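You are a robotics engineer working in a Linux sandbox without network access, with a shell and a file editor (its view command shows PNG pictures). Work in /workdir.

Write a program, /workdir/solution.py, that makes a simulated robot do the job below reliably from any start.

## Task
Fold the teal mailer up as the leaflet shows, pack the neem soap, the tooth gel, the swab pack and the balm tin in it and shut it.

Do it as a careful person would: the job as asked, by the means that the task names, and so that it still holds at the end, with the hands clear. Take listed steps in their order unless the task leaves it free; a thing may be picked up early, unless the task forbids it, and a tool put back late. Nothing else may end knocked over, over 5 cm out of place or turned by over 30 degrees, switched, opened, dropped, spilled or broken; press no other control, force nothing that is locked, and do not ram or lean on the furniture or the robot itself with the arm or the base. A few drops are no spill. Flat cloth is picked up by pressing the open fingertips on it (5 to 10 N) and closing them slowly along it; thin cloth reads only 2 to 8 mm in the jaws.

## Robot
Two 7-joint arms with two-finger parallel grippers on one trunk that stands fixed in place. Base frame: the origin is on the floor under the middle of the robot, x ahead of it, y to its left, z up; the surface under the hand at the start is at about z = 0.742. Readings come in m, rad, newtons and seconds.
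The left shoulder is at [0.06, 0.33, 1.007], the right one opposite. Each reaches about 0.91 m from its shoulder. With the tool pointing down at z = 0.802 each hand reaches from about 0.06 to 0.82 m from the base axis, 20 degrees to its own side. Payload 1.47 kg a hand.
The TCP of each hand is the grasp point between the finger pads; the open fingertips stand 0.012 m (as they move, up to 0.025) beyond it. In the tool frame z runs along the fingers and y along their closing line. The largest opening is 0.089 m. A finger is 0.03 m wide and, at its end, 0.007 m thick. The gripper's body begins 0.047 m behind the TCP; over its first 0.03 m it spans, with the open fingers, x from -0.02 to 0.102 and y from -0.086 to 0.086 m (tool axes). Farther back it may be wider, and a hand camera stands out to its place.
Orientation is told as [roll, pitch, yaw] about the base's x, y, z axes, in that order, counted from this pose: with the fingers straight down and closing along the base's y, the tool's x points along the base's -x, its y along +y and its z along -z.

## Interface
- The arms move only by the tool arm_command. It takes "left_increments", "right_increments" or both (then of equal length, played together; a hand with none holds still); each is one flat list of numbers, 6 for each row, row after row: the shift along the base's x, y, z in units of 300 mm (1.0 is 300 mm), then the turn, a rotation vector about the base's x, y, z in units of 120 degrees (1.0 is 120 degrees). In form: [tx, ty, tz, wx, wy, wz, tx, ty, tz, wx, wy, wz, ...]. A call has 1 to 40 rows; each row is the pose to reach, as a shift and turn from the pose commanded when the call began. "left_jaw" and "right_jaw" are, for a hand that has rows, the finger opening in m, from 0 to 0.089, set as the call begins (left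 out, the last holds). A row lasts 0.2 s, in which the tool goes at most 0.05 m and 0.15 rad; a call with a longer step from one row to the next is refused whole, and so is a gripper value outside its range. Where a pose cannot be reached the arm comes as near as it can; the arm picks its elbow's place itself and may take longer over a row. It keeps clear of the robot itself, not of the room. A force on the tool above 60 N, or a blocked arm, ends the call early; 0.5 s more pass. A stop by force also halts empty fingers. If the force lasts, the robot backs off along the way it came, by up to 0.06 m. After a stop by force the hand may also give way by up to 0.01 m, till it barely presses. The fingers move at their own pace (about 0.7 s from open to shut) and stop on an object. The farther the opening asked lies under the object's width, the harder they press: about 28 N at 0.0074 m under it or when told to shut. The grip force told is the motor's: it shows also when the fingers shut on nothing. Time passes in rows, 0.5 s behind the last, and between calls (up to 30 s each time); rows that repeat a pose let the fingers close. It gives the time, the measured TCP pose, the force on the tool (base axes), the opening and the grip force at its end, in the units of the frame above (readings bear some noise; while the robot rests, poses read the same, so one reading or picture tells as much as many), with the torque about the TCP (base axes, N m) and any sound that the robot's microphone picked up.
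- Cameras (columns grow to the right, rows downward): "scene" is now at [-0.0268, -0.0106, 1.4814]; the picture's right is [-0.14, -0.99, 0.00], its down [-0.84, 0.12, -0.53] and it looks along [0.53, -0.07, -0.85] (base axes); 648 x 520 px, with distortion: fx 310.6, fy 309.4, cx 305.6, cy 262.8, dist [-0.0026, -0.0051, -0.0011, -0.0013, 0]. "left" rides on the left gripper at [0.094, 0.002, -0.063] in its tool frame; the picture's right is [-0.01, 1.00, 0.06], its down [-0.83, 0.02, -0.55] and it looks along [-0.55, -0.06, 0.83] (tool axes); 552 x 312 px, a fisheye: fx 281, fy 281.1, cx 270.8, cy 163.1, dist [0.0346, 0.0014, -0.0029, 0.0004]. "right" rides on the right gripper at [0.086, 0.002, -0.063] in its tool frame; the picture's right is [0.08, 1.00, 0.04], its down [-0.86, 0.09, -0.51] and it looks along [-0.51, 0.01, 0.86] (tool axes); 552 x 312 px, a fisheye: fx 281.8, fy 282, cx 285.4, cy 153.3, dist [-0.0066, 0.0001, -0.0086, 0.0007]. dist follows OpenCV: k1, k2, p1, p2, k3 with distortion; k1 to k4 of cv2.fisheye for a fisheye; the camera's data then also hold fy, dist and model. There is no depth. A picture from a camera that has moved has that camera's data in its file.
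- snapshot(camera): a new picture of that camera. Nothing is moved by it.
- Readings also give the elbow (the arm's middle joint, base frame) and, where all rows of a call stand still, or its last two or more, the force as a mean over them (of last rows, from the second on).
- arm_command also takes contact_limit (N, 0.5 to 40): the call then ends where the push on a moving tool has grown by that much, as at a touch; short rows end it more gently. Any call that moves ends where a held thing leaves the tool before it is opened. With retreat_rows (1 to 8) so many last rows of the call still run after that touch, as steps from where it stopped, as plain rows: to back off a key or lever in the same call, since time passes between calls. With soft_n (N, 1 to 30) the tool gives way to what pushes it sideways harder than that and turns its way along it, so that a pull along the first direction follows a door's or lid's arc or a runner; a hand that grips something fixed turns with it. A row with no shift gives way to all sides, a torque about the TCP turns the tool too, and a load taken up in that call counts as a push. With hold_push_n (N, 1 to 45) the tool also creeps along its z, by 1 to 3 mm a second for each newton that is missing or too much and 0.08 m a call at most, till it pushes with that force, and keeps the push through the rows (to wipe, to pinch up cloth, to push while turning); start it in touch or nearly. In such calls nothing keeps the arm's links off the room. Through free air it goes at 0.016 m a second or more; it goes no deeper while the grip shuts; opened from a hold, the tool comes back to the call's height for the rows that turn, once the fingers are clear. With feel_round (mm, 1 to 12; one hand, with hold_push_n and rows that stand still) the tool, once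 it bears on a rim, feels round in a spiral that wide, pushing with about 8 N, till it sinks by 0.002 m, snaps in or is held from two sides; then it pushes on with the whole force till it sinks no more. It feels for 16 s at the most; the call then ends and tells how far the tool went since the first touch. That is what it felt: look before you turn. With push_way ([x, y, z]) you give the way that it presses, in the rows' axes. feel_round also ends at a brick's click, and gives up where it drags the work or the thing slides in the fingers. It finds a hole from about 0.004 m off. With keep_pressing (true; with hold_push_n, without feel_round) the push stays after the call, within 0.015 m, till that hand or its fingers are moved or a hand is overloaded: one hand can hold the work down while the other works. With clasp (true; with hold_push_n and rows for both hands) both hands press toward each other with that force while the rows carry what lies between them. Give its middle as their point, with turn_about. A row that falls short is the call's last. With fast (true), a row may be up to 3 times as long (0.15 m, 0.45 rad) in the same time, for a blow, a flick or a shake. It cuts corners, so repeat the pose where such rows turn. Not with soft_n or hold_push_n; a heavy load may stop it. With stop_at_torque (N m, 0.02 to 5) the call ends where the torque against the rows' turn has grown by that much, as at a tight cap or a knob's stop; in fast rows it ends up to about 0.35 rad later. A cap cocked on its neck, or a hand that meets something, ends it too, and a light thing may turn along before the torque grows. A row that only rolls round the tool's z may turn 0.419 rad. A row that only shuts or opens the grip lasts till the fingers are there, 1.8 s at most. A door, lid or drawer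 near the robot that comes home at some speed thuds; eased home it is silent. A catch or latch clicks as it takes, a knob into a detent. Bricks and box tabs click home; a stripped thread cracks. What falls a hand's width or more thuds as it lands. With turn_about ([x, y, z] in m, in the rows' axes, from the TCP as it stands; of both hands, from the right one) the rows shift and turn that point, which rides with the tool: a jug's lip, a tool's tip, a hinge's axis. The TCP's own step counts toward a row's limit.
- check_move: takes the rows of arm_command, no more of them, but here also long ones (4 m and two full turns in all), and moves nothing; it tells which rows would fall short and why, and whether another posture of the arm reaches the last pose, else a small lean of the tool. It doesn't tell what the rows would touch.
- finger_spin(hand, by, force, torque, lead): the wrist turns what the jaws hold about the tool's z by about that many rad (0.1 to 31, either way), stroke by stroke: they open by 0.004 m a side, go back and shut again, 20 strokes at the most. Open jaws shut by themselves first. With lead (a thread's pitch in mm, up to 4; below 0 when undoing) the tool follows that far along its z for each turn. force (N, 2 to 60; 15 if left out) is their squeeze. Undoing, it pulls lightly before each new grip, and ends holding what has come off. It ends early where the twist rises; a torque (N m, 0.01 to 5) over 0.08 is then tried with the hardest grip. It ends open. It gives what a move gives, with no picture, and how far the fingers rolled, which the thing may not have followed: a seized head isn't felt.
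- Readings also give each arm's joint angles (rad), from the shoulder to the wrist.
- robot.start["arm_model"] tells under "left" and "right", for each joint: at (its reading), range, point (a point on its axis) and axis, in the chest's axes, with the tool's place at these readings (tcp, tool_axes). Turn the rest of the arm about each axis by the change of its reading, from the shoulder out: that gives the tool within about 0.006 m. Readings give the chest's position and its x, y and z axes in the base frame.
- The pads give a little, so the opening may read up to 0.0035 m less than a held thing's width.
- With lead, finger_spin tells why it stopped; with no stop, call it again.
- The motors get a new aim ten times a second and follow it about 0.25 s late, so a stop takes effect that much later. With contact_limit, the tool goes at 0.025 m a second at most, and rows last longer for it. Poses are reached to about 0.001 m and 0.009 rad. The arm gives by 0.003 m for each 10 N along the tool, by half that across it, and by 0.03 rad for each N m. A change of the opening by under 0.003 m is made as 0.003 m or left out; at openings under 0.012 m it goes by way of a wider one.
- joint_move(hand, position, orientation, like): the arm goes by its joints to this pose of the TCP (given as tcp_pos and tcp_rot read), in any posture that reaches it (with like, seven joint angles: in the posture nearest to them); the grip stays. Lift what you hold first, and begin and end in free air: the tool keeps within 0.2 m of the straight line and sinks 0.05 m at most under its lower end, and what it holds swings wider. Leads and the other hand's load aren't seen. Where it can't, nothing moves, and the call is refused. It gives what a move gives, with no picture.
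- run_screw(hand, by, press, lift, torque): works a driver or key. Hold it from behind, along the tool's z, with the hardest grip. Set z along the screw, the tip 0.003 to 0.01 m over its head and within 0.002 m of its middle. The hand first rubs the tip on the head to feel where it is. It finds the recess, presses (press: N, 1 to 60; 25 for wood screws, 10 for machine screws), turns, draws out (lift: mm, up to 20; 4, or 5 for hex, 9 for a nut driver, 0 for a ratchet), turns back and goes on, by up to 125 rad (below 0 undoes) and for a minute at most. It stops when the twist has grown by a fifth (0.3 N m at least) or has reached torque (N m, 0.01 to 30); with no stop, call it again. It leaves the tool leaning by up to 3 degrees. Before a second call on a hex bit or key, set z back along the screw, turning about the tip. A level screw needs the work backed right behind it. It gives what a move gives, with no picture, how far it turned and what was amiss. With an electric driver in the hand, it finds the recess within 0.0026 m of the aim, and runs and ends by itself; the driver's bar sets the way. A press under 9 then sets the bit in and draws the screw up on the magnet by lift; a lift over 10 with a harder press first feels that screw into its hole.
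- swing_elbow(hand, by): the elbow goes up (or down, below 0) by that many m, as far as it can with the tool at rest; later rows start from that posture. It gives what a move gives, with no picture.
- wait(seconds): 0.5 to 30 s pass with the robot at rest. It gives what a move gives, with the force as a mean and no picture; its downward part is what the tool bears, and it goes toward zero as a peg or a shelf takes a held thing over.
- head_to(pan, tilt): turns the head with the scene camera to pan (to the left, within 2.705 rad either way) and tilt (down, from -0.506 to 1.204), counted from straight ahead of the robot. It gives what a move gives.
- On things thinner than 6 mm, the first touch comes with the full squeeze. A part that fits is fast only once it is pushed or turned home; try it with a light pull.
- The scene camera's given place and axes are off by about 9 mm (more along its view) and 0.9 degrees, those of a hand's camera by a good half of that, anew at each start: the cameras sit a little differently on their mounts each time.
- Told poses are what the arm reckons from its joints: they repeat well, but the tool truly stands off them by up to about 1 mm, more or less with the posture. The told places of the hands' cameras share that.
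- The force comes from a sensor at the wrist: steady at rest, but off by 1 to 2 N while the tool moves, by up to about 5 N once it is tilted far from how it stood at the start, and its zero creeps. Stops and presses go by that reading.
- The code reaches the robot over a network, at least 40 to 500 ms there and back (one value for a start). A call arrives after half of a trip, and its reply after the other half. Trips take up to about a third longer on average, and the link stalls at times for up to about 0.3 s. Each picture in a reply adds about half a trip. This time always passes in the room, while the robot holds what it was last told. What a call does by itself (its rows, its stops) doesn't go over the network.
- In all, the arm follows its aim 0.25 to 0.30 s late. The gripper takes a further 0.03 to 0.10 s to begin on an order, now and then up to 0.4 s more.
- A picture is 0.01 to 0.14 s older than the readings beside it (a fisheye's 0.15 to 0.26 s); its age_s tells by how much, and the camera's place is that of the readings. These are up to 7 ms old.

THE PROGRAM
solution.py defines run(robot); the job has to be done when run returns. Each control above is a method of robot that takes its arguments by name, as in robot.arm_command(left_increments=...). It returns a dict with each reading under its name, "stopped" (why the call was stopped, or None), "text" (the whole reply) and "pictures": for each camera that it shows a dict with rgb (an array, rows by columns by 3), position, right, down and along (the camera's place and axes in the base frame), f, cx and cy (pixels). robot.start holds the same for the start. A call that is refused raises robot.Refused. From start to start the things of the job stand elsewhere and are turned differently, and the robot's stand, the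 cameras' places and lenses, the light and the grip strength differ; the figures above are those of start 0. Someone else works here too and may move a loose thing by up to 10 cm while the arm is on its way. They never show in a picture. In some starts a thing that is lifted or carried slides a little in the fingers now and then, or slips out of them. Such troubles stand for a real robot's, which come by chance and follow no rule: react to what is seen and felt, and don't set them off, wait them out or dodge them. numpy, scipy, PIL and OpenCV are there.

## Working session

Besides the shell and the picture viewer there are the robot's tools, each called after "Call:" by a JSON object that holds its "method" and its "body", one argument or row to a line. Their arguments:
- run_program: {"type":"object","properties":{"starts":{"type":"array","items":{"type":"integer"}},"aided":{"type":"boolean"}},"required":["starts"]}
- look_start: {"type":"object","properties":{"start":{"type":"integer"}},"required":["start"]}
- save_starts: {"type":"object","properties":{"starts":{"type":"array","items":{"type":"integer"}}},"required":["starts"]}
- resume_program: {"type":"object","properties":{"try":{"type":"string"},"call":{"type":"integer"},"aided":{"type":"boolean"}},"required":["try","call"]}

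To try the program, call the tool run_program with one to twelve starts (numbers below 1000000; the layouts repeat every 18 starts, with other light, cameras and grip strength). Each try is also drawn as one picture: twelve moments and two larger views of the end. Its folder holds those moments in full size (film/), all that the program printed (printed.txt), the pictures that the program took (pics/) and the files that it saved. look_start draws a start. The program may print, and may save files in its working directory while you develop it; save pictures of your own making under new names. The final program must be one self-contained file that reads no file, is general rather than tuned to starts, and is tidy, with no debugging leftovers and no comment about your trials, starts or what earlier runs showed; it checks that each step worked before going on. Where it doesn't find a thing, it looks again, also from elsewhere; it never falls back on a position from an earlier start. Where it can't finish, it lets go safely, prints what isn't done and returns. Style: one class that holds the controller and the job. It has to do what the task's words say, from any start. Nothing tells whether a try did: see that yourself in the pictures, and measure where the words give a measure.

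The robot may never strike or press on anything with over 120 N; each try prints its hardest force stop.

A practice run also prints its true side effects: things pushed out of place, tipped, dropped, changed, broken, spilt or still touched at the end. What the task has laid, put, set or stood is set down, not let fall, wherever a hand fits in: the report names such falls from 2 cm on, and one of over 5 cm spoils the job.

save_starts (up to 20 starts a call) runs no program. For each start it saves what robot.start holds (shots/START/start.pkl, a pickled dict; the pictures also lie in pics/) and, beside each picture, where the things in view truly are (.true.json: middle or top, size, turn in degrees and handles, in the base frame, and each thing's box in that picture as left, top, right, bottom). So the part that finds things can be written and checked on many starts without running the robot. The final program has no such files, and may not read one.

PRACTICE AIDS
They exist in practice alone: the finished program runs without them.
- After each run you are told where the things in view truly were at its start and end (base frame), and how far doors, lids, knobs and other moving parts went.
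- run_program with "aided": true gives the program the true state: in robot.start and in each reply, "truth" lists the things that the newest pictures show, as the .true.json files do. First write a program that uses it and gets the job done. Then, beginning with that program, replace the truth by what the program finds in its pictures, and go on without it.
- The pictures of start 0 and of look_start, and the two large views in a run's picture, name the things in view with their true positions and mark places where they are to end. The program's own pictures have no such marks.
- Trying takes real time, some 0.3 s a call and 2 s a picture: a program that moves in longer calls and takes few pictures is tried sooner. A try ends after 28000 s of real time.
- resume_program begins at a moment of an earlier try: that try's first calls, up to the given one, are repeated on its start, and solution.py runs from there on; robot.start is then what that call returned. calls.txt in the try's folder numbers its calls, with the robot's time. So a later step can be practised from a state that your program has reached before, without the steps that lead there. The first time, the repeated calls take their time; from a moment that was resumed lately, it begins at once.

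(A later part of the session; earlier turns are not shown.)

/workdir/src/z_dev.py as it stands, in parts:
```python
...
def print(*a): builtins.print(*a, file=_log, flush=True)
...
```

Call:
{"method": "run_program", "body": {
  "starts": [12,233,3,47,208,230],
  "aided": true
}}

```text
start 12: the program ran to its end; ended at 256 s after 148 calls; force stops 0; side effects: none; picture: runs/075_start12/film.png
truly, at the start (base frame, m): teal mailer middle [0.55, 0.161, 0.733], turned 116.0 degrees; neem soap middle [0.695, -0.256, 0.742], turned 142.0 degrees; teal mailer inside top [0.546, 0.159, 0.734], turned 116.0 degrees; tooth gel middle [0.731, 0.343, 0.741], turned 76.0 degrees; swab pack middle [0.578, -0.114, 0.74], turned 166.0 degrees; balm tin middle [0.543, 0.393, 0.741], turned -124.0 degrees; teal mailer right outer wall middle [0.496, 0.272, 0.733], turned to 0.0 degrees (shut 90.0, open 0.0); teal mailer right wall top middle [0.484, 0.297, 0.733], turned to 0.0 degrees (shut 90.0, open 0.0); teal mailer right back ear middle [0.431, 0.234, 0.733], turned to 0.0 degrees (shut 90.0, open 0.0); teal mailer right inner wall middle [0.472, 0.321, 0.733], turned to 0.0 degrees (shut 90.0, open 0.0); teal mailer right front ear middle [0.567, 0.3, 0.733], turned to -0.0 degrees (shut 90.0, open 0.0); teal mailer right lid wing middle [0.366, 0.188, 0.733], turned to 0.0 degrees (shut 90.0, open 0.0); teal mailer back wall middle [0.48, 0.127, 0.733], turned to -0.0 degrees (shut 90.0, open 0.0); teal mailer front wall middle [0.619, 0.194, 0.733], turned to -0.0 degrees (shut 90.0, open 0.0); teal mailer lid middle [0.413, 0.095, 0.733], turned to -0.0 degrees (shut 90.0, open 0.0); teal mailer tuck flap middle [0.348, 0.063, 0.733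], turned to -0.0 degrees (shut 90.0, open 0.0)
truly, at the end (base frame, m): teal mailer middle [0.551, 0.161, 0.733], turned 116.0 degrees; neem soap middle [0.695, -0.256, 0.742], turned 142.0 degrees; teal mailer inside top [0.547, 0.159, 0.734], turned 116.0 degrees; tooth gel middle [0.731, 0.343, 0.741], turned 76.0 degrees; swab pack middle [0.578, -0.114, 0.74], turned 167.0 degrees; balm tin middle [0.543, 0.393, 0.741], turned -124.0 degrees; teal mailer left inner wall middle [0.628, 0.001, 0.733], turned to -0.0 degrees (shut 90.0, open 0.0); teal mailer left back ear middle [0.534, 0.022, 0.733], turned to 0.0 degrees (shut 90.0, open 0.0); teal mailer left wall top middle [0.616, 0.025, 0.733], turned to -0.0 degrees (shut 90.0, open 0.0); teal mailer left outer wall middle [0.604, 0.05, 0.733], turned to 0.0 degrees (shut 90.0, open 0.0); teal mailer left lid wing middle [0.458, 0.0, 0.733], turned to 0.0 degrees (shut 90.0, open 0.0); teal mailer left front ear middle [0.67, 0.088, 0.733], turned to 0.0 degrees (shut 90.0, open 0.0); teal mailer back wall middle [0.481, 0.128, 0.733], turned to -0.0 degrees (shut 90.0, open 0.0); teal mailer lid middle [0.413, 0.095, 0.733], turned to 0.0 degrees (shut 90.0, open 0.0); leaflet middle [0.883, -0.129, 0.864], turned -94.0 degrees; teal mailer right inner wall middle [0.473, 0.322, 0.733], turned to -0.0 degrees (shut 90.0, open 0.0)
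truly, parts that move: teal mailer right outer wall turns from 90 (shut) to 0 (open) degrees: 0 at the start, 0 to 0 on the way, 0 at the end; teal mailer right wall top turns from 90 (shut) to 0 (open) degrees: 0 at the start, 0 to 0 on the way, -0 at the end; teal mailer right back ear turns from 90 (shut) to 0 (open) degrees: 0 at the start, 0 to 0 on the way, 0 at the end; teal mailer right inner wall turns from 90 (shut) to 0 (open) degrees: 0 at the start, 0 to 0 on the way, -0 at the end; teal mailer right front ear turns from 90 (shut) to 0 (open) degrees: -0 at the start, -0 to -0 on the way, 0 at the end; teal mailer right lid wing turns from 90 (shut) to 0 (open) degrees: 0 at the start, 0 to 0 on the way, 0 at the end; teal mailer back wall turns from 90 (shut) to 0 (open) degrees: -0 at the start, -0 to -0 on the way, -0 at the end; teal mailer front wall turns from 90 (shut) to 0 (open) degrees: -0 at the start, -0 to -0 on the way, 0 at the end

start 233: the program ran to its end; ended at 168 s after 126 calls; force stops 0; side effects: pc swabs broken; picture: runs/075_start233/film.png
truly, at the start (base frame, m): teal mailer middle [0.644, -0.086, 0.74], turned 128.0 degrees; neem soap middle [0.653, 0.184, 0.747], turned -1.0 degrees; teal mailer inside top [0.64, -0.088, 0.741], turned 128.0 degrees; tooth gel middle [0.514, 0.241, 0.748], turned 102.0 degrees; swab pack middle [0.555, -0.335, 0.747], turned 150.0 degrees; balm tin middle [0.396, -0.44, 0.747], turned 50.0 degrees; teal mailer tuck flap middle [0.467, -0.224, 0.74], turned to -0.0 degrees (shut 90.0, open 0.0); teal mailer lid middle [0.524, -0.18, 0.74], turned to -0.0 degrees (shut 90.0, open 0.0); teal mailer right lid wing middle [0.458, -0.098, 0.74], turned to 0.0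 degrees (shut 90.0, open 0.0); teal mailer left lid wing middle [0.587, -0.263, 0.74], turned to 0.0 degrees (shut 90.0, open 0.0); teal mailer back wall middle [0.583, -0.133, 0.74], turned to -0.0 degrees (shut 90.0, open 0.0); teal mailer right back ear middle [0.511, -0.04, 0.74], turned to 0.0 degrees (shut 90.0, open 0.0); teal mailer right inner wall middle [0.534, 0.054, 0.74], turned to 0.0 degrees (shut 90.0, open 0.0); teal mailer left back ear middle [0.657, -0.225, 0.74], turned to 0.0 degrees (shut 90.0, open 0.0); teal mailer right wall top middle [0.55, 0.033, 0.74], turned to 0.0 degrees (shut 90.0, open 0.0); teal mailer right outer wall middle [0.568, 0.011, 0.74], turned to -0.0 degrees (shut 90.0, open 0.0)
truly, at the end (base frame, m): teal mailer middle [0.644, -0.086, 0.74], turned 128.0 degrees; neem soap middle [0.653, 0.184, 0.747], turned -1.0 degrees; teal mailer inside top [0.641, -0.089, 0.741], turned 128.0 degrees; tooth gel middle [0.514, 0.241, 0.748], turned 102.0 degrees; swab pack middle [0.556, -0.335, 0.747], turned 150.0 degrees; balm tin middle [0.396, -0.44, 0.747], turned 50.0 degrees; teal mailer left lid wing middle [0.588, -0.263, 0.74], turned to 0.0 degrees (shut 90.0, open 0.0); teal mailer tuck flap middle [0.468, -0.224, 0.74], turned to -0.0 degrees (shut 90.0, open 0.0); teal mailer left back ear middle [0.657, -0.225, 0.74], turned to 0.0 degrees (shut 90.0, open 0.0); teal mailer lid middle [0.524, -0.18, 0.74], turned to 0.0 degrees (shut 90.0, open 0.0); teal mailer back wall middle [0.584, -0.134, 0.74], turned to -0.0 degrees (shut 90.0, open 0.0); teal mailer left wall top middle [0.737, -0.205, 0.74], turned to -0.0 degrees (shut 90.0, open 0.0); teal mailer left outer wall middle [0.72, -0.183, 0.74], turned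 to 0.0 degrees (shut 90.0, open 0.0); teal mailer left inner wall middle [0.754, -0.226, 0.74], turned to -0.0 degrees (shut 90.0, open 0.0); teal mailer right lid wing middle [0.459, -0.099, 0.74], turned to 0.0 degrees (shut 90.0, open 0.0); teal mailer right back ear middle [0.512, -0.04, 0.74], turned to 0.0 degrees (shut 90.0, open 0.0)
truly, parts that move: teal mailer tuck flap turns from 90 (shut) to 0 (open) degrees: -0 at the start, -0 to -0 on the way, -0 at the end; teal mailer lid turns from 90 (shut) to 0 (open) degrees: -0 at the start, -0 to -0 on the way, 0 at the end; teal mailer right lid wing turns from 90 (shut) to 0 (open) degrees: 0 at the start, 0 to 0 on the way, 0 at the end; teal mailer left lid wing turns from 90 (shut) to 0 (open) degrees: 0 at the start, 0 to 0 on the way, 0 at the end; teal mailer back wall turns from 90 (shut) to 0 (open) degrees: -0 at the start, -0 to -0 on the way, -0 at the end; teal mailer right back ear turns from 90 (shut) to 0 (open) degrees: 0 at the start, 0 to 0 on the way, 0 at the end; teal mailer right inner wall turns from 90 (shut) to 0 (open) degrees: 0 at the start, 0 to 0 on the way, -0 at the end; teal mailer left back ear turns from 90 (shut) to 0 (open) degrees: 0 at the start, 0 to 0 on the way, 0 at the end

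start 3: the program ran to its end; ended at 190 s after 119 calls; force stops 0; side effects: pc paste broken; pc swabs broken; picture: runs/075_start3/film.png
truly, at the start (base frame, m): teal mailer middle [0.452, 0.055, 0.734], turned -78.0 degrees; neem soap middle [0.404, -0.347, 0.742], turned 142.0 degrees; teal mailer inside top [0.456, 0.056, 0.736], turned -78.0 degrees; tooth gel middle [0.389, -0.229, 0.743], turned 40.0 degrees; swab pack middle [0.589, 0.31, 0.742], turned -95.0 degrees; balm tin middle [0.431, 0.344, 0.742], turned 116.0 degrees; teal mailer left inner wall middle [0.414, 0.229, 0.734], turned to 0.0 degrees (shut 90.0, open 0.0); teal mailer left wall top middle [0.419, 0.202, 0.734], turned to 0.0 degrees (shut 90.0, open 0.0); teal mailer left back ear middle [0.501, 0.186, 0.734], turned to 0.0 degrees (shut 90.0, open 0.0); teal mailer left outer wall middle [0.425, 0.175, 0.734], turned to 0.0 degrees (shut 90.0, open 0.0); teal mailer left lid wing middle [0.579, 0.19, 0.734], turned to 0.0 degrees (shut 90.0, open 0.0); teal mailer left front ear middle [0.353, 0.154, 0.734], turned to -0.0 degrees (shut 90.0, open 0.0); teal mailer right inner wall middle [0.49, -0.119, 0.734], turned to 0.0 degrees (shut 90.0, open 0.0); teal mailer right wall top middle [0.484, -0.092, 0.734], turned to 0.0 degrees (shut 90.0, open 0.0); teal mailer right front ear middle [0.403, -0.076, 0.734], turned to -0.0 degrees (shut 90.0, open 0.0); teal mailer right outer wall middle [0.478, -0.065, 0.734], turned to -0.0 degrees (shut 90.0, open 0.0)
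truly, at the end (base frame, m): teal mailer middle [0.452, 0.055, 0.735], turned -78.0 degrees; neem soap middle [0.404, -0.347, 0.742], turned 142.0 degrees; teal mailer inside top [0.456, 0.056, 0.736], turned -78.0 degrees; tooth gel middle [0.389, -0.23, 0.743], turned 39.0 degrees; swab pack middle [0.59, 0.31, 0.742], turned -96.0 degrees; balm tin middle [0.431, 0.344, 0.742], turned 116.0 degrees; teal mailer left lid wing middle [0.58, 0.19, 0.735], turned to 0.0 degrees (shut 90.0, open 0.0); teal mailer left back ear middle [0.501, 0.186, 0.735], turned to 0.0 degrees (shut 90.0, open 0.0); teal mailer left inner wall middle [0.414, 0.229, 0.735], turned to -0.0 degrees (shut 90.0, open 0.0); teal mailer left wall top middle [0.42, 0.203, 0.735], turned to -0.0 degrees (shut 90.0, open 0.0); teal mailer left outer wall middle [0.426, 0.175, 0.735], turned to 0.0 degrees (shut 90.0, open 0.0); teal mailer lid middle [0.601, 0.088, 0.735], turned to 0.0 degrees (shut 90.0, open 0.0); teal mailer tuck flap middle [0.671, 0.103, 0.735], turned to -0.0 degrees (shut 90.0, open 0.0); teal mailer back wall middle [0.528, 0.072, 0.734], turned to 0.0 degrees (shut 90.0, open 0.0); teal mailer left front ear middle [0.353, 0.154, 0.735], turned to 0.0 degrees (shut 90.0, open 0.0); teal mailer right lid wing middle [0.625, -0.014, 0.735], turned to 0.0 degrees (shut 90.0, open 0.0)
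truly, parts that move: teal mailer left inner wall turns from 90 (shut) to 0 (open) degrees: 0 at the start, 0 to 0 on the way, -0 at the end; teal mailer left wall top turns from 90 (shut) to 0 (open) degrees: 0 at the start, 0 to 0 on the way, -0 at the end; teal mailer left back ear turns from 90 (shut) to 0 (open) degrees: 0 at the start, 0 to 0 on the way, 0 at the end; teal mailer left outer wall turns from 90 (shut) to 0 (open) degrees: 0 at the start, 0 to 0 on the way, 0 at the end; teal mailer left lid wing turns from 90 (shut) to 0 (open) degrees: 0 at the start, 0 to 0 on the way, 0 at the end; teal mailer left front ear turns from 90 (shut) to 0 (open) degrees: -0 at the start, -0 to -0 on the way, 0 at the end; teal mailer right inner wall turns from 90 (shut) to 0 (open) degrees: 0 at the start, 0 to 0 on the way, -0 at the end; teal mailer right wall top turns from 90 (shut) to 0 (open) degrees: 0 at the start, 0 to 0 on the way, -0 at the end

start 47: the program ran to its end; ended at 209 s after 148 calls; force stops 0; side effects: none; picture: runs/075_start47/film.png
truly, at the start (base frame, m): teal mailer middle [0.612, 0.01, 0.746], turned 114.0 degrees; neem soap middle [0.496, 0.353, 0.754], turned 29.0 degrees; teal mailer inside top [0.609, 0.009, 0.747], turned 114.0 degrees; tooth gel middle [0.605, 0.283, 0.754], turned 81.0 degrees; swab pack middle [0.683, -0.278, 0.753], turned 5.0 degrees; balm tin middle [0.51, -0.364, 0.753], turned -120.0 degrees; teal mailer right back ear middle [0.495, 0.086, 0.746], turned to 0.0 degrees (shut 90.0, open 0.0); teal mailer right inner wall middle [0.539, 0.173, 0.746], turned to 0.0 degrees (shut 90.0, open 0.0); teal mailer right lid wing middle [0.429, 0.042, 0.746], turned to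 0.0 degrees (shut 90.0, open 0.0); teal mailer right wall top middle [0.55, 0.148, 0.746], turned to 0.0 degrees (shut 90.0, open 0.0); teal mailer right outer wall middle [0.562, 0.122, 0.746], turned to 0.0 degrees (shut 90.0, open 0.0); teal mailer left lid wing middle [0.515, -0.148, 0.746], turned to 0.0 degrees (shut 90.0, open 0.0); teal mailer tuck flap middle [0.408, -0.082, 0.746], turned to -0.0 degrees (shut 90.0, open 0.0); teal mailer right front ear middle [0.633, 0.148, 0.746], turned to -0.0 degrees (shut 90.0, open 0.0); teal mailer back wall middle [0.542, -0.022, 0.746], turned to -0.0 degrees (shut 90.0, open 0.0); teal mailer lid middle [0.473, -0.052, 0.746], turned to -0.0 degrees (shut 90.0, open 0.0)
truly, at the end (base frame, m): teal mailer middle [0.616, 0.009, 0.746], turned 114.0 degrees; neem soap middle [0.496, 0.353, 0.754], turned 29.0 degrees; teal mailer inside top [0.612, 0.007, 0.748], turned 114.0 degrees; tooth gel middle [0.606, 0.283, 0.754], turned 80.0 degrees; swab pack middle [0.683, -0.278, 0.753], turned 4.0 degrees; balm tin middle [0.51, -0.364, 0.753], turned -120.0 degrees; teal mailer left inner wall middle [0.689, -0.154, 0.746], turned to -0.0 degrees (shut 90.0, open 0.0); teal mailer left wall top middle [0.678, -0.129, 0.746], turned to -0.0 degrees (shut 90.0, open 0.0); teal mailer left back ear middle [0.595, -0.129, 0.746], turned to 0.0 degrees (shut 90.0, open 0.0); teal mailer left outer wall middle [0.666, -0.103, 0.746], turned to 0.0 degrees (shut 90.0, open 0.0); teal mailer left lid wing middle [0.519, -0.15, 0.746], turned to 0.0 degrees (shut 90.0, open 0.0); teal mailer left front ear middle [0.733, -0.067, 0.746], turned to 0.0 degrees (shut 90.0, open 0.0); teal mailer back wall middle [0.546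, -0.023, 0.746], turned to 0.0 degrees (shut 90.0, open 0.0); teal mailer lid middle [0.477, -0.054, 0.746], turned to 0.0 degrees (shut 90.0, open 0.0); teal mailer front wall middle [0.686, 0.04, 0.746], turned to 0.0 degrees (shut 90.0, open 0.0); teal mailer tuck flap middle [0.411, -0.083, 0.746], turned to -0.0 degrees (shut 90.0, open 0.0)
truly, parts that move: teal mailer right back ear turns from 90 (shut) to 0 (open) degrees: 0 at the start, 0 to 0 on the way, 0 at the end; teal mailer right inner wall turns from 90 (shut) to 0 (open) degrees: 0 at the start, 0 to 0 on the way, -0 at the end; teal mailer right lid wing turns from 90 (shut) to 0 (open) degrees: 0 at the start, 0 to 0 on the way, 0 at the end; teal mailer right wall top turns from 90 (shut) to 0 (open) degrees: 0 at the start, 0 to 0 on the way, -0 at the end; teal mailer right outer wall turns from 90 (shut) to 0 (open) degrees: 0 at the start, 0 to 0 on the way, 0 at the end; teal mailer left lid wing turns from 90 (shut) to 0 (open) degrees: 0 at the start, 0 to 0 on the way, 0 at the end; teal mailer tuck flap turns from 90 (shut) to 0 (open) degrees: -0 at the start, -0 to -0 on the way, -0 at the end; teal mailer right front ear turns from 90 (shut) to 0 (open) degrees: -0 at the start, -0 to -0 on the way, 0 at the end

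start 208: the program ran to its end; ended at 197 s after 148 calls; force stops 0; side effects: none; picture: runs/075_start208/film.png
truly, at the start (base frame, m): teal mailer middle [0.495, -0.023, 0.742], turned -108.0 degrees; neem soap middle [0.632, 0.183, 0.75], turned 157.0 degrees; teal mailer inside top [0.499, -0.025, 0.744], turned -108.0 degrees; tooth gel middle [0.448, -0.344, 0.752], turned 131.0 degrees; swab pack middle [0.538, -0.39, 0.75], turned -88.0 degrees; balm tin middle [0.464, 0.22, 0.75], turned 68.0 degrees; teal mailer right inner wall middle [0.439, -0.192, 0.742], turned to 0.0 degrees (shut 90.0, open 0.0); teal mailer right wall top middle [0.448, -0.166, 0.742], turned to 0.0 degrees (shut 90.0, open 0.0); teal mailer left front ear middle [0.461, 0.112, 0.742], turned to -0.0 degrees (shut 90.0, open 0.0); teal mailer front wall middle [0.423, 0.001, 0.742], turned to -0.0 degrees (shut 90.0, open 0.0); teal mailer right outer wall middle [0.457, -0.14, 0.742], turned to -0.0 degrees (shut 90.0, open 0.0); teal mailer right front ear middle [0.387, -0.111, 0.742], turned to -0.0 degrees (shut 90.0, open 0.0); teal mailer right back ear middle [0.53, -0.159, 0.742], turned to 0.0 degrees (shut 90.0, open 0.0); teal mailer left outer wall middle [0.534, 0.093, 0.742], turned to -0.0 degrees (shut 90.0, open 0.0); teal mailer left wall top middle [0.543, 0.12, 0.742], turned to 0.0 degrees (shut 90.0, open 0.0); teal mailer left inner wall middle [0.552, 0.146, 0.742], turned to 0.0 degrees (shut 90.0, open 0.0)
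truly, at the end (base frame, m): teal mailer middle [0.501, -0.018, 0.742], turned -108.0 degrees; neem soap middle [0.632, 0.183, 0.75], turned 157.0 degrees; teal mailer inside top [0.505, -0.02, 0.744], turned -108.0 degrees; tooth gel middle [0.45, -0.343, 0.752], turned 131.0 degrees; swab pack middle [0.54, -0.39, 0.75], turned -87.0 degrees; balm tin middle [0.464, 0.22, 0.75], turned 68.0 degrees; teal mailer right inner wall middle [0.444, -0.187, 0.742], turned to -0.0 degrees (shut 90.0, open 0.0); teal mailer right lid wing middle [0.613, -0.166, 0.742], turned to 0.0 degrees (shut 90.0, open 0.0); teal mailer right back ear middle [0.535, -0.154, 0.742], turned to 0.0 degrees (shut 90.0, open 0.0); teal mailer right wall top middle [0.453, -0.161, 0.742], turned to -0.0 degrees (shut 90.0, open 0.0); teal mailer right outer wall middle [0.462, -0.135, 0.742], turned to 0.0 degrees (shut 90.0, open 0.0); teal mailer right front ear middle [0.392, -0.106, 0.742], turned to 0.0 degrees (shut 90.0, open 0.0); teal mailer lid middle [0.645, -0.067, 0.742], turned to 0.0 degrees (shut 90.0, open 0.0); teal mailer tuck flap middle [0.713, -0.09, 0.742], turned to 0.0 degrees (shut 90.0, open 0.0); teal mailer back wall middle [0.574, -0.043, 0.742], turned to -0.0 degrees (shut 90.0, open 0.0); teal mailer left front ear middle [0.466, 0.117, 0.742], turned to 0.0 degrees (shut 90.0, open 0.0)
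truly, parts that move: teal mailer right inner wall turns from 90 (shut) to 0 (open) degrees: 0 at the start, 0 to 0 on the way, -0 at the end; teal mailer right wall top turns from 90 (shut) to 0 (open) degrees: 0 at the start, 0 to 0 on the way, -0 at the end; teal mailer left front ear turns from 90 (shut) to 0 (open) degrees: -0 at the start, -0 to -0 on the way, 0 at the end; teal mailer front wall turns from 90 (shut) to 0 (open) degrees: -0 at the start, -0 to -0 on the way, 0 at the end; teal mailer right outer wall turns from 90 (shut) to 0 (open) degrees: -0 at the start, -0 to -0 on the way, 0 at the end; teal mailer right front ear turns from 90 (shut) to 0 (open) degrees: -0 at the start, -0 to -0 on the way, 0 at the end; teal mailer right back ear turns from 90 (shut) to 0 (open) degrees: 0 at the start, 0 to 0 on the way, 0 at the end; teal mailer left outer wall turns from 90 (shut) to 0 (open) degrees: -0 at the start, -0 to -0 on the way, 0 at the end

start 230: the program ran to its end; ended at 247 s after 148 calls; force stops 0; side effects: none; picture: runs/075_start230/film.png
truly, at the start (base frame, m): teal mailer middle [0.453, -0.065, 0.732], turned -63.0 degrees; neem soap middle [0.355, -0.4, 0.741], turned -89.0 degrees; teal mailer inside top [0.457, -0.063, 0.734], turned -63.0 degrees; tooth gel middle [0.536, 0.314, 0.741], turned -144.0 degrees; swab pack middle [0.545, -0.289, 0.74], turned 166.0 degrees; balm tin middle [0.349, 0.164, 0.739], turned 13.0 degrees; teal mailer right inner wall middle [0.533, -0.224, 0.732], turned to 0.0 degrees (shut 90.0, open 0.0); teal mailer right wall top middle [0.521, -0.199, 0.732], turned to 0.0 degrees (shut 90.0, open 0.0); teal mailer right outer wall middle [0.509, -0.175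, 0.732], turned to -0.0 degrees (shut 90.0, open 0.0); teal mailer right front ear middle [0.439, -0.204, 0.732], turned to -0.0 degrees (shut 90.0, open 0.0); teal mailer right back ear middle [0.574, -0.136, 0.732], turned to 0.0 degrees (shut 90.0, open 0.0); teal mailer left lid wing middle [0.543, 0.098, 0.732], turned to 0.0 degrees (shut 90.0, open 0.0); teal mailer right lid wing middle [0.637, -0.089, 0.732], turned to 0.0 degrees (shut 90.0, open 0.0); teal mailer tuck flap middle [0.653, 0.036, 0.732], turned to -0.0 degrees (shut 90.0, open 0.0); teal mailer left back ear middle [0.468, 0.074, 0.732], turned to 0.0 degrees (shut 90.0, open 0.0); teal mailer lid middle [0.589, 0.004, 0.732], turned to -0.0 degrees (shut 90.0, open 0.0)
truly, at the end (base frame, m): teal mailer middle [0.453, -0.065, 0.732], turned -63.0 degrees; neem soap middle [0.355, -0.4, 0.741], turned -89.0 degrees; teal mailer inside top [0.457, -0.063, 0.734], turned -63.0 degrees; tooth gel middle [0.536, 0.314, 0.741], turned -144.0 degrees; swab pack middle [0.546, -0.289, 0.74], turned 166.0 degrees; balm tin middle [0.349, 0.164, 0.739], turned 13.0 degrees; teal mailer right inner wall middle [0.533, -0.224, 0.732], turned to -0.0 degrees (shut 90.0, open 0.0); teal mailer right wall top middle [0.521, -0.199, 0.732], turned to -0.0 degrees (shut 90.0, open 0.0); teal mailer right outer wall middle [0.508, -0.175, 0.732], turned to 0.0 degrees (shut 90.0, open 0.0); teal mailer right front ear middle [0.438, -0.204, 0.732], turned to 0.0 degrees (shut 90.0, open 0.0); teal mailer right back ear middle [0.574, -0.136, 0.732], turned to 0.0 degrees (shut 90.0, open 0.0); teal mailer right lid wing middle [0.637, -0.089, 0.732], turned to 0.0 degrees (shut 90.0, open 0.0); teal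 mailer front wall middle [0.384, -0.099, 0.732], turned to 0.0 degrees (shut 90.0, open 0.0); teal mailer back wall middle [0.522, -0.03, 0.732], turned to 0.0 degrees (shut 90.0, open 0.0); teal mailer lid middle [0.589, 0.004, 0.732], turned to 0.0 degrees (shut 90.0, open 0.0); leaflet middle [0.84, -0.071, 0.863], turned -94.0 degrees
truly, parts that move: teal mailer right inner wall turns from 90 (shut) to 0 (open) degrees: 0 at the start, 0 to 0 on the way, -0 at the end; teal mailer right wall top turns from 90 (shut) to 0 (open) degrees: 0 at the start, 0 to 0 on the way, -0 at the end; teal mailer right outer wall turns from 90 (shut) to 0 (open) degrees: -0 at the start, -0 to -0 on the way, 0 at the end; teal mailer right front ear turns from 90 (shut) to 0 (open) degrees: -0 at the start, -0 to -0 on the way, 0 at the end; teal mailer right back ear turns from 90 (shut) to 0 (open) degrees: 0 at the start, 0 to 0 on the way, 0 at the end; teal mailer left lid wing turns from 90 (shut) to 0 (open) degrees: 0 at the start, 0 to 0 on the way, 0 at the end; teal mailer right lid wing turns from 90 (shut) to 0 (open) degrees: 0 at the start, 0 to 0 on the way, 0 at the end; teal mailer tuck flap turns from 90 (shut) to 0 (open) degrees: -0 at the start, -0 to -0 on the way, -0 at the end
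```

```bash
cd /workdir && for k in 12 233 3 47 208 230; do grep '^>>' runs/075_start$k/log.txt | python3 -c "
import sys
for l in sys.stdin:
    w=l.split()
    if 'width' in l: print(); print($k,l.strip()); continue
    print(f'{float(w[1]):.1f}:{float(w[5]):.1f}/{w[7]}'+''.join(x[0] for x in w[10:]),end=' ')
"; done; grep '^>>' runs/075_start12/log.txt | head -12
```

```text
12 >>  tooth gel -1 width 27.5 [0.028]
29.5:0.5/0.0 29.3:-0.5/0.2 29.0:-0.2/0.1 28.8:0.0/0.0 28.5:-0.1/1.0 28.3:0.1/0.3 28.0:0.4/0.0 27.8:0.2/1.8 27.5:0.5/2.1 27.3:0.7/1.9 27.0:1.0/2.5 26.8:1.2/3.3 26.5:1.5/5.4 26.3:1.7/6.8 26.0:2.0/6.2 25.8:2.2/6.5 25.5:2.5/6.9 25.3:2.3/8.4 25.0:2.6/7.9 24.8:2.8/9.9 24.5:3.1/11.4 24.3:3.3/10.8 24.0:3.2/13.1 23.8:3.4/13.4 
12 >>  swab pack 1 width 33.0 [0.034]
35.0:0.6/0.2 34.8:-0.4/0.0 34.5:-0.1/0.1 34.3:0.1/0.0 34.0:-0.4/0.6 33.8:0.2/0.2 33.5:0.5/0.3 33.3:0.3/1.5 33.0:0.6/0.9 32.8:0.8/2.2 32.5:1.1/2.0 32.3:1.3/2.4 32.0:1.2/3.3 31.8:1.4/5.9 31.5:1.7/5.9 31.3:1.9/5.8 31.0:2.2/5.5 30.8:2.4/5.6 30.5:2.7/7.8 30.3:2.9/7.3 30.0:2.8/8.6 29.8:3.0/10.0 29.5:2.9/8.1 29.3:3.1/10.3 
233 >>  tooth gel -1 width 26.8 [0.028]
28.8:-0.4/0.0 28.5:-0.1/0.0 28.3:0.1/0.0 28.0:0.4/0.1 27.8:0.1/1.3 27.5:0.4/0.2 27.3:0.2/1.7 27.0:0.5/3.2 26.8:0.7/3.1 26.5:0.3/1.6 26.3:0.5/2.7 26.0:0.8/2.9 25.8:1.0/3.0 25.5:1.3/3.6 25.3:1.1/6.3 25.0:1.4/6.9 24.8:1.6/6.8 24.5:1.9/7.4 24.3:2.1/8.6 24.0:2.4/8.0 23.8:2.6/10.1 23.5:2.5/11.1 23.3:2.2/10.5 23.0:2.5/10.1 
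233 >>  swab pack 1 width 35.7 [0.036]
37.7:-0.5/0.1 37.5:-0.3/0.1 37.2:-0.0/0.0 37.0:0.2/0.1 36.7:-0.4/0.0 36.5:-0.2/0.0 36.2:0.1/0.0 36.0:0.3/0.0 35.7:0.4/1.6 35.5:0.6/1.0 35.2:0.9/1.5 35.0:1.1/2.1 34.7:-3.5/0.0CL 
3 >>  tooth gel 1 width 25.6 [0.026]
27.6:0.5/0.0 27.4:-0.6/0.1 27.1:-0.3/0.1 26.9:-0.1/0.1 26.6:0.2/0.1 26.4:-0.5/0.0 26.1:-0.2/0.0 25.9:0.1/0.1 25.6:0.3/1.9 25.4:0.6/0.8 25.1:0.8/1.8 24.9:0.8/2.0 24.6:1.0/2.3 24.4:0.1/1.1L 24.1:0.7/0.2 23.9:0.7/2.3 23.6:0.9/2.3 23.4:1.1/2.8 23.1:1.4/3.0 22.9:-0.6/0.1CL 
3 >>  swab pack -1 width 37.5 [0.039]
39.5:-0.3/0.2 39.2:-0.0/0.1 39.0:0.2/0.0 38.7:-0.4/0.5 38.5:0.4/0.7 38.2:0.7/0.1 38.0:0.3/1.9 37.7:0.3/2.0 37.5:0.5/3.0 37.2:0.8/1.9 37.0:1.0/2.4 36.7:1.3/3.0 36.5:0.2/0.0CL 
47 >>  tooth gel -1 width 25.0 [0.025]
27.0:-0.2/0.0 26.7:0.1/0.1 26.5:0.3/0.0 26.2:0.6/0.0 26.0:-0.4/0.1 25.7:-0.1/0.0 25.5:0.1/0.1 25.2:-0.0/1.3 25.0:0.2/0.0 24.7:0.5/2.1 24.5:0.7/2.8 24.2:1.0/2.6 24.0:1.2/2.3 23.7:1.5/2.4 23.5:1.7/4.8 23.2:2.0/5.2 23.0:2.2/6.1 22.7:2.5/5.7 22.5:2.7/4.9 22.2:3.0/5.6 22.0:3.2/8.0 21.7:3.5/7.6 21.5:3.7/9.0 21.2:4.0/10.0 
47 >>  swab pack 1 width 36.2 [0.038]
38.2:-0.2/0.2 38.0:0.0/0.1 37.7:0.3/0.0 37.5:0.5/0.1 37.2:0.4/1.9 37.0:0.6/2.5 36.7:0.9/2.8 36.5:1.1/2.5 36.2:1.4/2.8 36.0:1.6/5.5 35.7:1.9/5.1 35.5:2.1/6.1 35.2:2.4/5.5 35.0:2.6/5.3 34.7:2.9/5.5 34.5:3.1/7.5 34.2:3.4/7.5 34.0:3.6/7.4 33.7:3.9/8.3 33.5:3.7/10.7 33.2:4.4/9.3 33.0:4.2/12.2 32.7:4.5/11.8 32.5:4.7/12.5 
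208 >>  tooth gel 1 width 27.4 [0.028]
29.4:-0.3/0.0 29.1:-0.3/0.1 28.9:-0.1/0.2 28.6:0.2/0.1 28.4:-0.3/0.1 28.1:-0.0/0.0 27.9:0.2/0.0 27.6:0.5/0.1 27.4:0.2/1.0 27.1:0.5/0.4 26.9:0.3/1.5 26.6:0.6/2.2 26.4:0.8/2.1 26.1:1.1/3.0 25.9:1.3/3.1 25.6:1.6/2.6 25.4:1.8/4.6 25.1:2.1/5.6 24.9:2.3/5.3 24.6:2.6/5.5 24.4:2.8/5.4 24.1:3.1/5.0 23.9:2.9/8.1 23.6:3.2/7.2 
208 >>  swab pack 1 width 36.2 [0.037]
38.2:-0.2/0.1 37.9:0.1/0.0 37.7:0.3/0.0 37.4:-0.2/1.2 37.2:0.4/0.3 36.9:0.3/2.1 36.7:0.5/1.4 36.4:0.8/2.1 36.2:0.7/2.2 35.9:1.0/2.5 35.7:1.2/3.1 35.4:1.5/2.3 35.2:1.2/3.7 34.9:1.5/2.9 34.7:1.7/3.3 34.4:1.6/4.8 34.2:1.8/5.3 33.9:2.1/5.5 33.7:2.3/4.9 33.4:2.6/5.3 33.2:2.8/4.8 32.9:2.7/7.5 32.7:2.9/7.4 32.4:3.2/7.6 
230 >>  tooth gel -1 width 27.0 [0.027]
29.0:-0.1/0.0 28.7:0.2/0.0 28.5:-0.6/0.0 28.2:-0.3/0.1 28.0:-0.1/0.0 27.7:0.2/0.2 27.5:-0.3/0.4 27.2:-0.0/0.1 27.0:0.2/0.1 26.7:0.5/1.1 26.5:0.7/2.0 26.2:1.0/1.5 26.0:1.2/1.5 25.7:1.5/2.4 25.5:1.7/4.2 25.2:2.0/5.4 25.0:2.2/5.9 24.7:2.2/5.5 24.5:2.4/5.1 24.2:2.7/6.0 24.0:2.9/6.1 23.7:3.2/7.9 23.5:3.4/8.2 23.2:3.7/8.8 
230 >>  swab pack 1 width 34.6 [0.035]
36.6:-0.2/0.0 36.4:0.0/0.1 36.1:0.3/0.1 35.9:-0.5/0.0 35.6:-0.2/0.0 35.4:0.0/0.0 35.1:0.3/0.1 34.9:-0.2/0.6 34.6:0.1/0.7 34.4:0.3/1.6 34.1:0.6/2.1 33.9:0.8/2.0 33.6:1.1/2.1 33.4:1.3/2.4 33.1:1.6/4.2 32.9:1.8/3.9 32.6:2.1/3.7 32.4:2.3/4.2 32.1:2.6/5.1 31.9:2.8/5.6 31.6:3.1/6.1 31.4:2.9/7.8 31.1:3.2/8.2 30.9:3.4/8.7 >>  tooth gel -1 width 27.5 [0.028]
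>> 29.52 back -0.02 err 0.48 F 0.0 dt 1.8  
>> 29.27 back 0.23 err -0.47 F 0.2 dt 1.7  
>> 29.02 back -0.32 err -0.22 F 0.1 dt 1.8  
>> 28.77 back -0.07 err 0.03 F 0.0 dt 1.7  
>> 28.52 back 0.18 err -0.12 F 1.0 dt 1.7  
>> 28.27 back -0.37 err 0.13 F 0.3 dt 1.7  
>> 28.02 back -0.12 err 0.38 F 0.0 dt 1.8  
>> 27.77 back 0.13 err 0.23 F 1.8 dt 1.8  
>> 27.52 back 0.38 err 0.48 F 2.1 dt 1.7  
>> 27.27 back 0.23 err 0.73 F 1.9 dt 1.7  
>> 27.02 back 0.48 err 0.98 F 2.5 dt 1.8  
```

```bash
cd /workdir && for r in 062 063 064 065; do echo $r; grep '^>>' runs/${r}_start3/log.txt | awk '{printf "%s:%s/%s%s ", $3,$5,$7,($10=="True"?"C":"")}'; echo; done; grep -h "squeeze" runs/07[04]_*/log.txt runs/06[679]_*/log.txt | grep -c . ; grep -l crack runs/*/log.txt; for k in 12 233 3 47 208 230; do grep -A3 -h '^>>  ' runs/075_start$k/log.txt | grep -E "^[0-9]" | sed -n '1p;3p' | cut -c1-100; done
```

```text
062
32.5:32.00/0.00 29.4:29.20/0.10 26.3:25.90/0.10 30:30.10/0.00 25.5:25.90/1.70 30:29.50/0.00 25:25.60/2.50 30:29.50/0.00 24.5:23.90/0.10 30:30.10/0.00 24:23.90/0.00 30:30.10/0.10 23.5:22.90/0.10 23.5:22.90/0.00 30:30.10/0.10 23:22.90/0.00 30:30.10/0.10 22.5:22.00/0.10 30:30.10/0.00 22:22.00/0.50 22:22.00/0.10 30:30.10/0.10 21.5:22.00/1.90 30:29.50/0.00 21:21.60/2.80 30:29.50/0.00 20:21.60/4.90 30:30.40/0.10 19:20.90/8.10 30:29.50/0.00 18:20.90/7.90 30:30.40/0.00 24:24.50/0.10 
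063
22.6:24.50/5.40 22.6:24.50/5.00 32:32.00/0.10 22.6:24.50/5.30 32:32.00/0.00 22:23.60/6.20 32:32.00/0.10 21:23.20/6.50 32:31.70/0.00 23:23.20/1.50 32:32.00/0.00 23.5:23.60/1.20 32:31.70/0.10 24:23.60/0.50 32:31.70/0.00 24.5:24.50/0.10 32:31.70/0.00 24.2:24.50/0.10 32:31.70/0.10 24.8:24.50/0.00 32:31.70/0.00 25:24.50/0.10 32:31.70/0.00 24.5:24.50/0.00 32:31.70/0.00 25.5:25.60/0.00 
064
32:32.00/0.00 24.5:25.60/3.10 24.5:25.60/3.80 32:32.40/0.00 24:23.90/0.70 24:23.90/1.00 32:32.00/0.00 23.5:23.90/1.80 32:31.70/0.10 25.5:25.60/0.00 32:31.70/0.00 
065
23:24.50/5.50 32:32.00/0.10 23:24.50/3.80 32:32.40/0.00 23.4:24.50/3.20 32:32.40/0.00 23.4:24.80/3.00 32:32.40/0.00 25.5:25.20/0.10 32:32.40/0.00 22:23.90/5.60 32:31.70/0.10 25.5:25.60/0.00 32:31.70/0.10 21:23.20/6.20 32:31.70/0.10 25:24.80/0.00 32:31.70/0.00 32:31.70/0.00 32:31.70/0.10 32:31.70/0.00 32:31.70/0.10 32:31.70/0.10 32:31.70/0.00 32:31.70/0.10 25:24.80/0.10 32:31.70/0.00 20:22.30/7.00C 32:32.00/0.10 19:21.20/7.70 32:31.70/0.10 18:20.00/8.70 32:31.70/0.00 17:19.60/9.00 32:32.00/0.10 16:18.70/9.00 32:32.40/0.00 15:17.60/10.60 32:32.00/0.10 14:16.70/10.90 32:32.40/0.00 13:16.40/11.60 32:31.70/0.10 
2864
runs/059_start3/log.txt
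runs/061_start3/log.txt
runs/062_start3/log.txt
runs/065_start3/log.txt
runs/074_start12/log.txt
runs/074_start233/log.txt
runs/075_start233/log.txt
runs/075_start3/log.txt
42 sq:1510 arm_c L[83.6,-242.6,8.2]F[0,0,0]w33g0 
99 sq:1510 arm_c R[-260.7,95.8,6.2]F[0,0,-1]w38g0 
42 sq:1510 arm_c L[338.5,-98.7,8.5]F[1,0,0]w32g0 
99 sq:1510 arm_c R[-141.1,222.4,6.4]F[0,0,0]w41g0 
42 sq:1510 arm_c R[264.7,-123.3,8.3]F[0,0,0]w31g0 
92 sq:1510 arm_c L[-219.2,188.6,6.6]F[0,0,0]w43g0 
42 sq:1510 arm_c L[257.8,-100.5,8.5]F[0,0,0]w31g0 
99 sq:1510 arm_c R[-288.8,51.4,6.9]F[0,0,0]w42g0 
42 sq:1510 arm_c R[325.8,53.2,8.2]F[0,0,0]w33g0 
99 sq:1510 arm_c R[342.7,153.1,6.6]F[0,0,0]w41g0 
42 sq:1510 arm_c L[-302.9,245.0,8.4]F[0,0,0]w32g0 
99 sq:1510 arm_c R[241.8,-16.7,6.9]F[0,0,0]w40g0 
```

```bash
cd /workdir && cat > tmp/t20.py <<'E'
import glob,re,collections
seqs=collections.defaultdict(list)
for f in sorted(glob.glob('runs/06[679]_*/log.txt')+glob.glob('runs/07[04]_*/log.txt')):
    name=None;cur=[]
    for l in open(f):
        m=re.match(r'\s+good \d+ (\w+ \w+)',l)
        if m: name=m[1]
        if ' squeeze:' in l:
            m=re.search(r'w(\d+)g(\d+)',l); cur.append((int(m[1]),int(m[2])))
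        elif cur and re.match(r'\d+ ',l):
            m=re.search(r'w(\d+)g(\d+)',l)
            if ' pick:' in l: seqs[name].append((f[5:17],cur,(int(m[1]),int(m[2]))))
            cur=[]
for n,v in seqs.items():
    print(n,len(v))
    if n in('neem soap','balm tin'): print(collections.Counter((s[1][-2][1] if len(s[1])>1 else None,s[1][-1][1]) for s in v).most_common())
    else:
        print(collections.Counter((s[1][-3][1] if len(s[1])>2 else None,s[1][-1][1],s[2][1]) for s in v).most_common())
        print(collections.Counter((len(s[1])+1)//2 for s in v))
E
python3 tmp/t20.py; grep '^>>' runs/075_start3/log.txt | sed -n '10,22p;30,36p'
```

```text
swab pack 88
[((0, 2, 2), 32), ((1, 2, 2), 22), ((0, 2, 1), 11), ((1, 2, 1), 6), ((0, 1, 2), 3), ((1, 2, 3), 2), ((1, 3, 2), 2), ((1, 3, 3), 2), ((0, 0, 4), 1), ((0, 1, 1), 1), ((1, 1, 2), 1), ((0, 3, 2), 1), ((0, 0, 1), 1), ((0, 0, 2), 1), ((0, 3, 1), 1), ((1, 1, 1), 1)]
Counter({5: 19, 8: 19, 9: 18, 6: 12, 7: 10, 4: 4, 10: 3, 11: 2, 14: 1})
balm tin 88
[((0, 17), 17), ((0, 18), 15), ((2, 17), 9), ((0, 16), 8), ((1, 16), 8), ((3, 17), 7), ((0, 19), 5), ((1, 17), 3), ((4, 20), 2), ((2, 18), 1), ((0, 27), 1), ((1, 18), 1), ((21, 17), 1), ((2, 16), 1), ((0, 26), 1), ((0, 22), 1), ((0, 23), 1), ((3, 20), 1), ((0, 20), 1), ((4, 17), 1), ((3, 15), 1), ((5, 21), 1), ((4, 19), 1)]
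tooth gel 100
[((0, 2, 2), 45), ((1, 2, 2), 19), ((0, 2, 1), 8), ((0, 3, 3), 5), ((0, 1, 1), 5), ((0, 3, 2), 4), ((1, 3, 3), 3), ((1, 3, 2), 2), ((1, 2, 3), 2), ((0, 1, 2), 2), ((0, 3, 4), 1), ((1, 6, 5), 1), ((0, 4, 3), 1), ((0, 2, 3), 1), ((1, 3, 4), 1)]
Counter({5: 46, 4: 20, 6: 14, 8: 8, 7: 8, 3: 2, 9: 1, 12: 1})
neem soap 86
[((0, 18), 26), ((1, 18), 10), ((0, 17), 9), ((1, 17), 5), ((2, 18), 5), ((0, 19), 3), ((3, 18), 3), ((3, 17), 2), ((2, 15), 2), ((3, 16), 2), ((0, 27), 2), ((2, 20), 2), ((4, 18), 1), ((1, 19), 1), ((0, 24), 1), ((1, 15), 1), ((2, 17), 1), ((0, 15), 1), ((4, 20), 1), ((1, 16), 1), ((0, 22), 1), ((0, 16), 1), ((1, 21), 1), ((4, 17), 1), ((5, 20), 1), ((4, 19), 1), ((3, 19), 1)]
>> 25.60 back 0.30 err 0.30 F 1.9 dt 1.7  
>> 25.35 back 0.15 err 0.55 F 0.8 dt 1.6  
>> 25.10 back 0.80 err 0.80 F 1.8 dt 1.9  
>> 24.85 back 0.65 err 0.75 F 2.0 dt 1.6  
>> 24.60 back 0.50 err 1.00 F 2.3 dt 2.0  
>> 24.35 back 0.75 err 0.15 F 1.1 dt 1.9  LEFT
>> 24.10 back 0.10 err 0.70 F 0.2 dt 1.6  
>> 23.85 back 0.35 err 0.65 F 2.3 dt 1.6  
>> 23.60 back 0.30 err 0.90 F 2.3 dt 1.6  
>> 23.35 back 0.55 err 1.15 F 2.8 dt 1.6  
>> 23.10 back 0.80 err 1.40 F 3.0 dt 1.8  
>> 22.85 back 1.05 err -0.55 F 0.1 dt 2.1 CRACK LEFT
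>>  swab pack -1 width 37.5 [0.039]
>> 37.73 back 0.17 err 0.27 F 2.0 dt 1.7  
>> 37.48 back 0.12 err 0.52 F 3.0 dt 1.6  
>> 37.23 back 0.37 err 0.77 F 1.9 dt 1.7  
>> 36.98 back 0.62 err 1.02 F 2.4 dt 1.6  
>> 36.73 back 0.87 err 1.27 F 3.0 dt 1.8  
>> 36.48 back 1.12 err 0.22 F 0.0 dt 1.9 CRACK LEFT
```

```bash
cd /workdir; grep '^>>' runs/075_start47/log.txt | sed -n '12,19p'; grep -n "def take_front" -A42 src/g_fold.py; grep -n "def recentre" -A22 src/i_shut.py; grep -n "def shut_lid" -A32 src/i_shut.py; grep -n "def search_mailer" -A24 src/c_vision.py
```

```text
>> 24.46 back 0.34 err 0.74 F 2.8 dt 1.5  
>> 24.21 back 0.59 err 0.99 F 2.6 dt 1.5  
>> 23.96 back 0.84 err 1.24 F 2.3 dt 1.7  
>> 23.71 back 1.09 err 1.49 F 2.4 dt 1.4  
>> 23.46 back -1.56 err 1.74 F 4.8 dt 1.5  
>> 23.21 back 0.29 err 1.99 F 5.2 dt 1.5  
>> 22.96 back -1.06 err 2.24 F 6.1 dt 1.5  
>> 22.71 back -0.81 err 2.49 F 5.7 dt 1.5  
48:    def take_front(self, s, lean=35):
49-        """Grip the front wall, leaning out of the other hand's way, and set the mailer on the bench."""
50-        def grip(z, out=0):
51-            return self.box @ about((0, -END, BOARD / 2), tilt * U) @ tool(30 * s, -END - out, z, yaw=-90 * s, lean=(lean * s, 0))
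52-
53-        # A loose wall is held just short of upright; a locked one high and narrowly, clear of the goods and wings.
54-        tilt, height, jaw, detour = (0, 36, 22, 100) if self.is_tray() else (2, 26, 40, 0)
55-        self.swing(s, self.beside(s, grip(70)))
56-        self.go(s, jaw=jaw)
57-        self.locate()
58-        slant = WALL * cos_sin(self.angles["front"] + 8)[0] * (self.angles["front"] < 82)
59-        self.go(s, self.shifted(grip(70, slant + detour / 10), u=detour * s), grip(70, slant))
60-        self.reach(s, grip(44, slant), grip(height))
61-        self.go(s, jaw=0, hold=3)
62-        if not 1 < self.opening(s) < 2 * BOARD:
63-            raise RuntimeError("the front wall is not in the jaws")
64-        self.confirm_place()
65-        goal, self.box = self.bench() @ np.linalg.inv(self.box) @ self.aim[s], self.bench()
66-        self.go(s, pose(4 * Z) @ self.aim[s], pose(4 * Z) @ goal, pose(-2 * Z) @ goal, step=20)
67-
68-    def leave_front(self, s):
69-        jaw, detour = (22, 100) if self.is_tray() else (30, 0)
70-        self.go(s, pose(2 * Z) @ self.aim[s], jaw=jaw, hold=3)
71-        self.withdraw(s, pose(55 * Z) @ self.aim[s], self.shifted(self.aim[s], detour * s, -detour / 10, 55))
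72-
73-    def lever(self, angle):
74-        """The right fingers, nearly level, behind the lid when the back wall is at this angle."""
75-        c, n = cos_sin(angle + min(0.8 * angle, 10))
76-        clear = 1.5 + max(7 * n + 15 * abs(c), 13 * n + 8 * abs(c)) + 8 * max(c, 0)
77-        v, z = (END, 1.5) + WALL * cos_sin(angle) + (122 * c + clear * n, 122 * n - clear * c)
78-        return self.at(62, v, z, yaw=-90, lean=(70, 0))
79-
80-    def lift_lid(self):
81-        """Tip the blank by its front wall to get the right fingers under the lid, and break the back crease."""
82-        def hold(z):
83-            return self.pressing(0, 2, z, yaw=90, lean=(-15, 0), spot=-FINGER_HALF * U)
84-
85-        self.take_front(LEFT, lean=5)
86-        held = np.linalg.inv(self.box) @ pose(2 * Z) @ self.aim[LEFT]
87-        self.go(LEFT, self.box @ about(-150 * U, -20 * V) @ held, step=20)
88-        self.swing(RIGHT, self.at(200, 200, 130, yaw=-90, lean=(55, 0)))
89-        self.go(RIGHT, *(self.at(u, 227, 32, yaw=-90, lean=(70, 0)) for u in (150, 62)), jaw=0, step=25, hold=1)
90-        self.go(LEFT, self.box @ about(-END * V, 11 * U) @ held, step=20, hold=1)
59:    def recentre(self):
60-        """If the mailer has strayed, slide it back to the bench between both hands."""
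61-        def flank(s, gap):
62-            return self.at(s * (SIDE + 1.5 + gap), 0, 35, yaw=-90 * s, lean=(62 * s, 0), opening=60, spot=FINGER_HALF * U)
63-
64-        shift, turn = between(self.box, self.bench())
65-        if np.linalg.norm(shift) < 15 and np.linalg.norm(turn) < 8:
66-            return
67-        for s in HANDS:
68-            self.come_in(s, flank(s, 60), jaw=60)
69-        self.confirm_place()
70-        self.move({s: [flank(s, 12)] for s in HANDS})
71-        self.move({s: [flank(s, 0)] for s in HANDS}, step=4)
72-        self.box = self.bench()
73-        self.move({s: [flank(s, 0)] for s in HANDS}, step=8, hold=1)
74-        self.move({s: [flank(s, 60), self.lookout(s)] for s in HANDS})
75-        self.inspect({"lid": self.angles["lid"]})
76-
77-    def on_lid(self, angle, radius=LID - 1.5):
78-        """The upright right hand on the lid when that is folded by this angle."""
79-        c, n = cos_sin(angle)
80-        return self.at(0, END - 2.5 - radius * n, RIM + radius * c, opening=40)
81-
146:    def shut_lid(self):
147-        states = [{"lid": angle, "flap": 62} for angle in (2, 18, 30, 40, 48, 56)]
148-        states += [{"lid": 72, "flap": 101}, {"lid": 81, "flap": 96}, {"lid": 91, "flap": 88}]
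149-        self.inspect(*states)
150-        if self.angles["lid"] < 38:
151-            self.recentre()
152-            if not self.lower_lid():
153-                self.inspect(*states)
154-                for s in HANDS if self.angles["lid"] < 26 else ():
155-                    self.pinch -= 0.75
156-                    self.fold_wing(s)
157-                raise RuntimeError("a wing caught on its wall")
158-            self.inspect(*states)
159-        if 38 <= self.angles["lid"] < 66:
160-            self.recentre()
161-            self.tuck_lid()
162-            self.inspect(*states)
163-        if self.angles["lid"] >= 66:
164-            self.press_lid()
165-            self.inspect(*states, view=self.side_view)
166-        if self.angles["lid"] < 85:
167-            raise RuntimeError("the lid does not stay shut")
152:    def search_mailer(self, shot):
153-        """The mailer's rough pose, from its teal shape anywhere on the table."""
154-        teal = self.coloured(self.from_above(shot, 0), TEAL).astype(np.float32)
155-        matches = []
156-        for yaw in range(0, 360, 4) if self.angles["front"] < 40 else range(-150, -29, 4):
157-            box = pose((500, 0, self.table), yaw * Z)
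158-            mask = self.footprint(box, self.camera(shot)[:3, 3])
159-            halo = cv2.dilate(mask, np.ones((9, 9)))
160-            column, row, width, height = cv2.boundingRect(halo)
161-            template = (2.0 * mask - halo)[row:row + height, column:column + width].astype(np.float32)
162-            _, score, _, place = cv2.minMaxLoc(cv2.matchTemplate(teal, template, cv2.TM_CCORR))
163-            shift = CELL * np.array([place[1] - row, place[0] - column, 0])
164-            matches.append((score - 0.4 * mask.sum(), pose(shift) @ box))
165-        return max(matches, key=lambda match: match[0])[1]
166-
167-    def fit_mailer(self, shots, box, angles):
168-        """Refine the mailer's pose and the angles of its half-folded creases; also returns the share found."""
169-        creases = [name for name, angle in angles.items() if angle % 90]
170-
171-        def unpack(x):
172-            return box @ pose((x[0], x[1], 0), x[2] * Z), {**angles, **dict(zip(creases, x[3:]))}
173-
174-        def model(x):
175-            return self.panel_poses(*unpack(x)), self.mounts
176-
```

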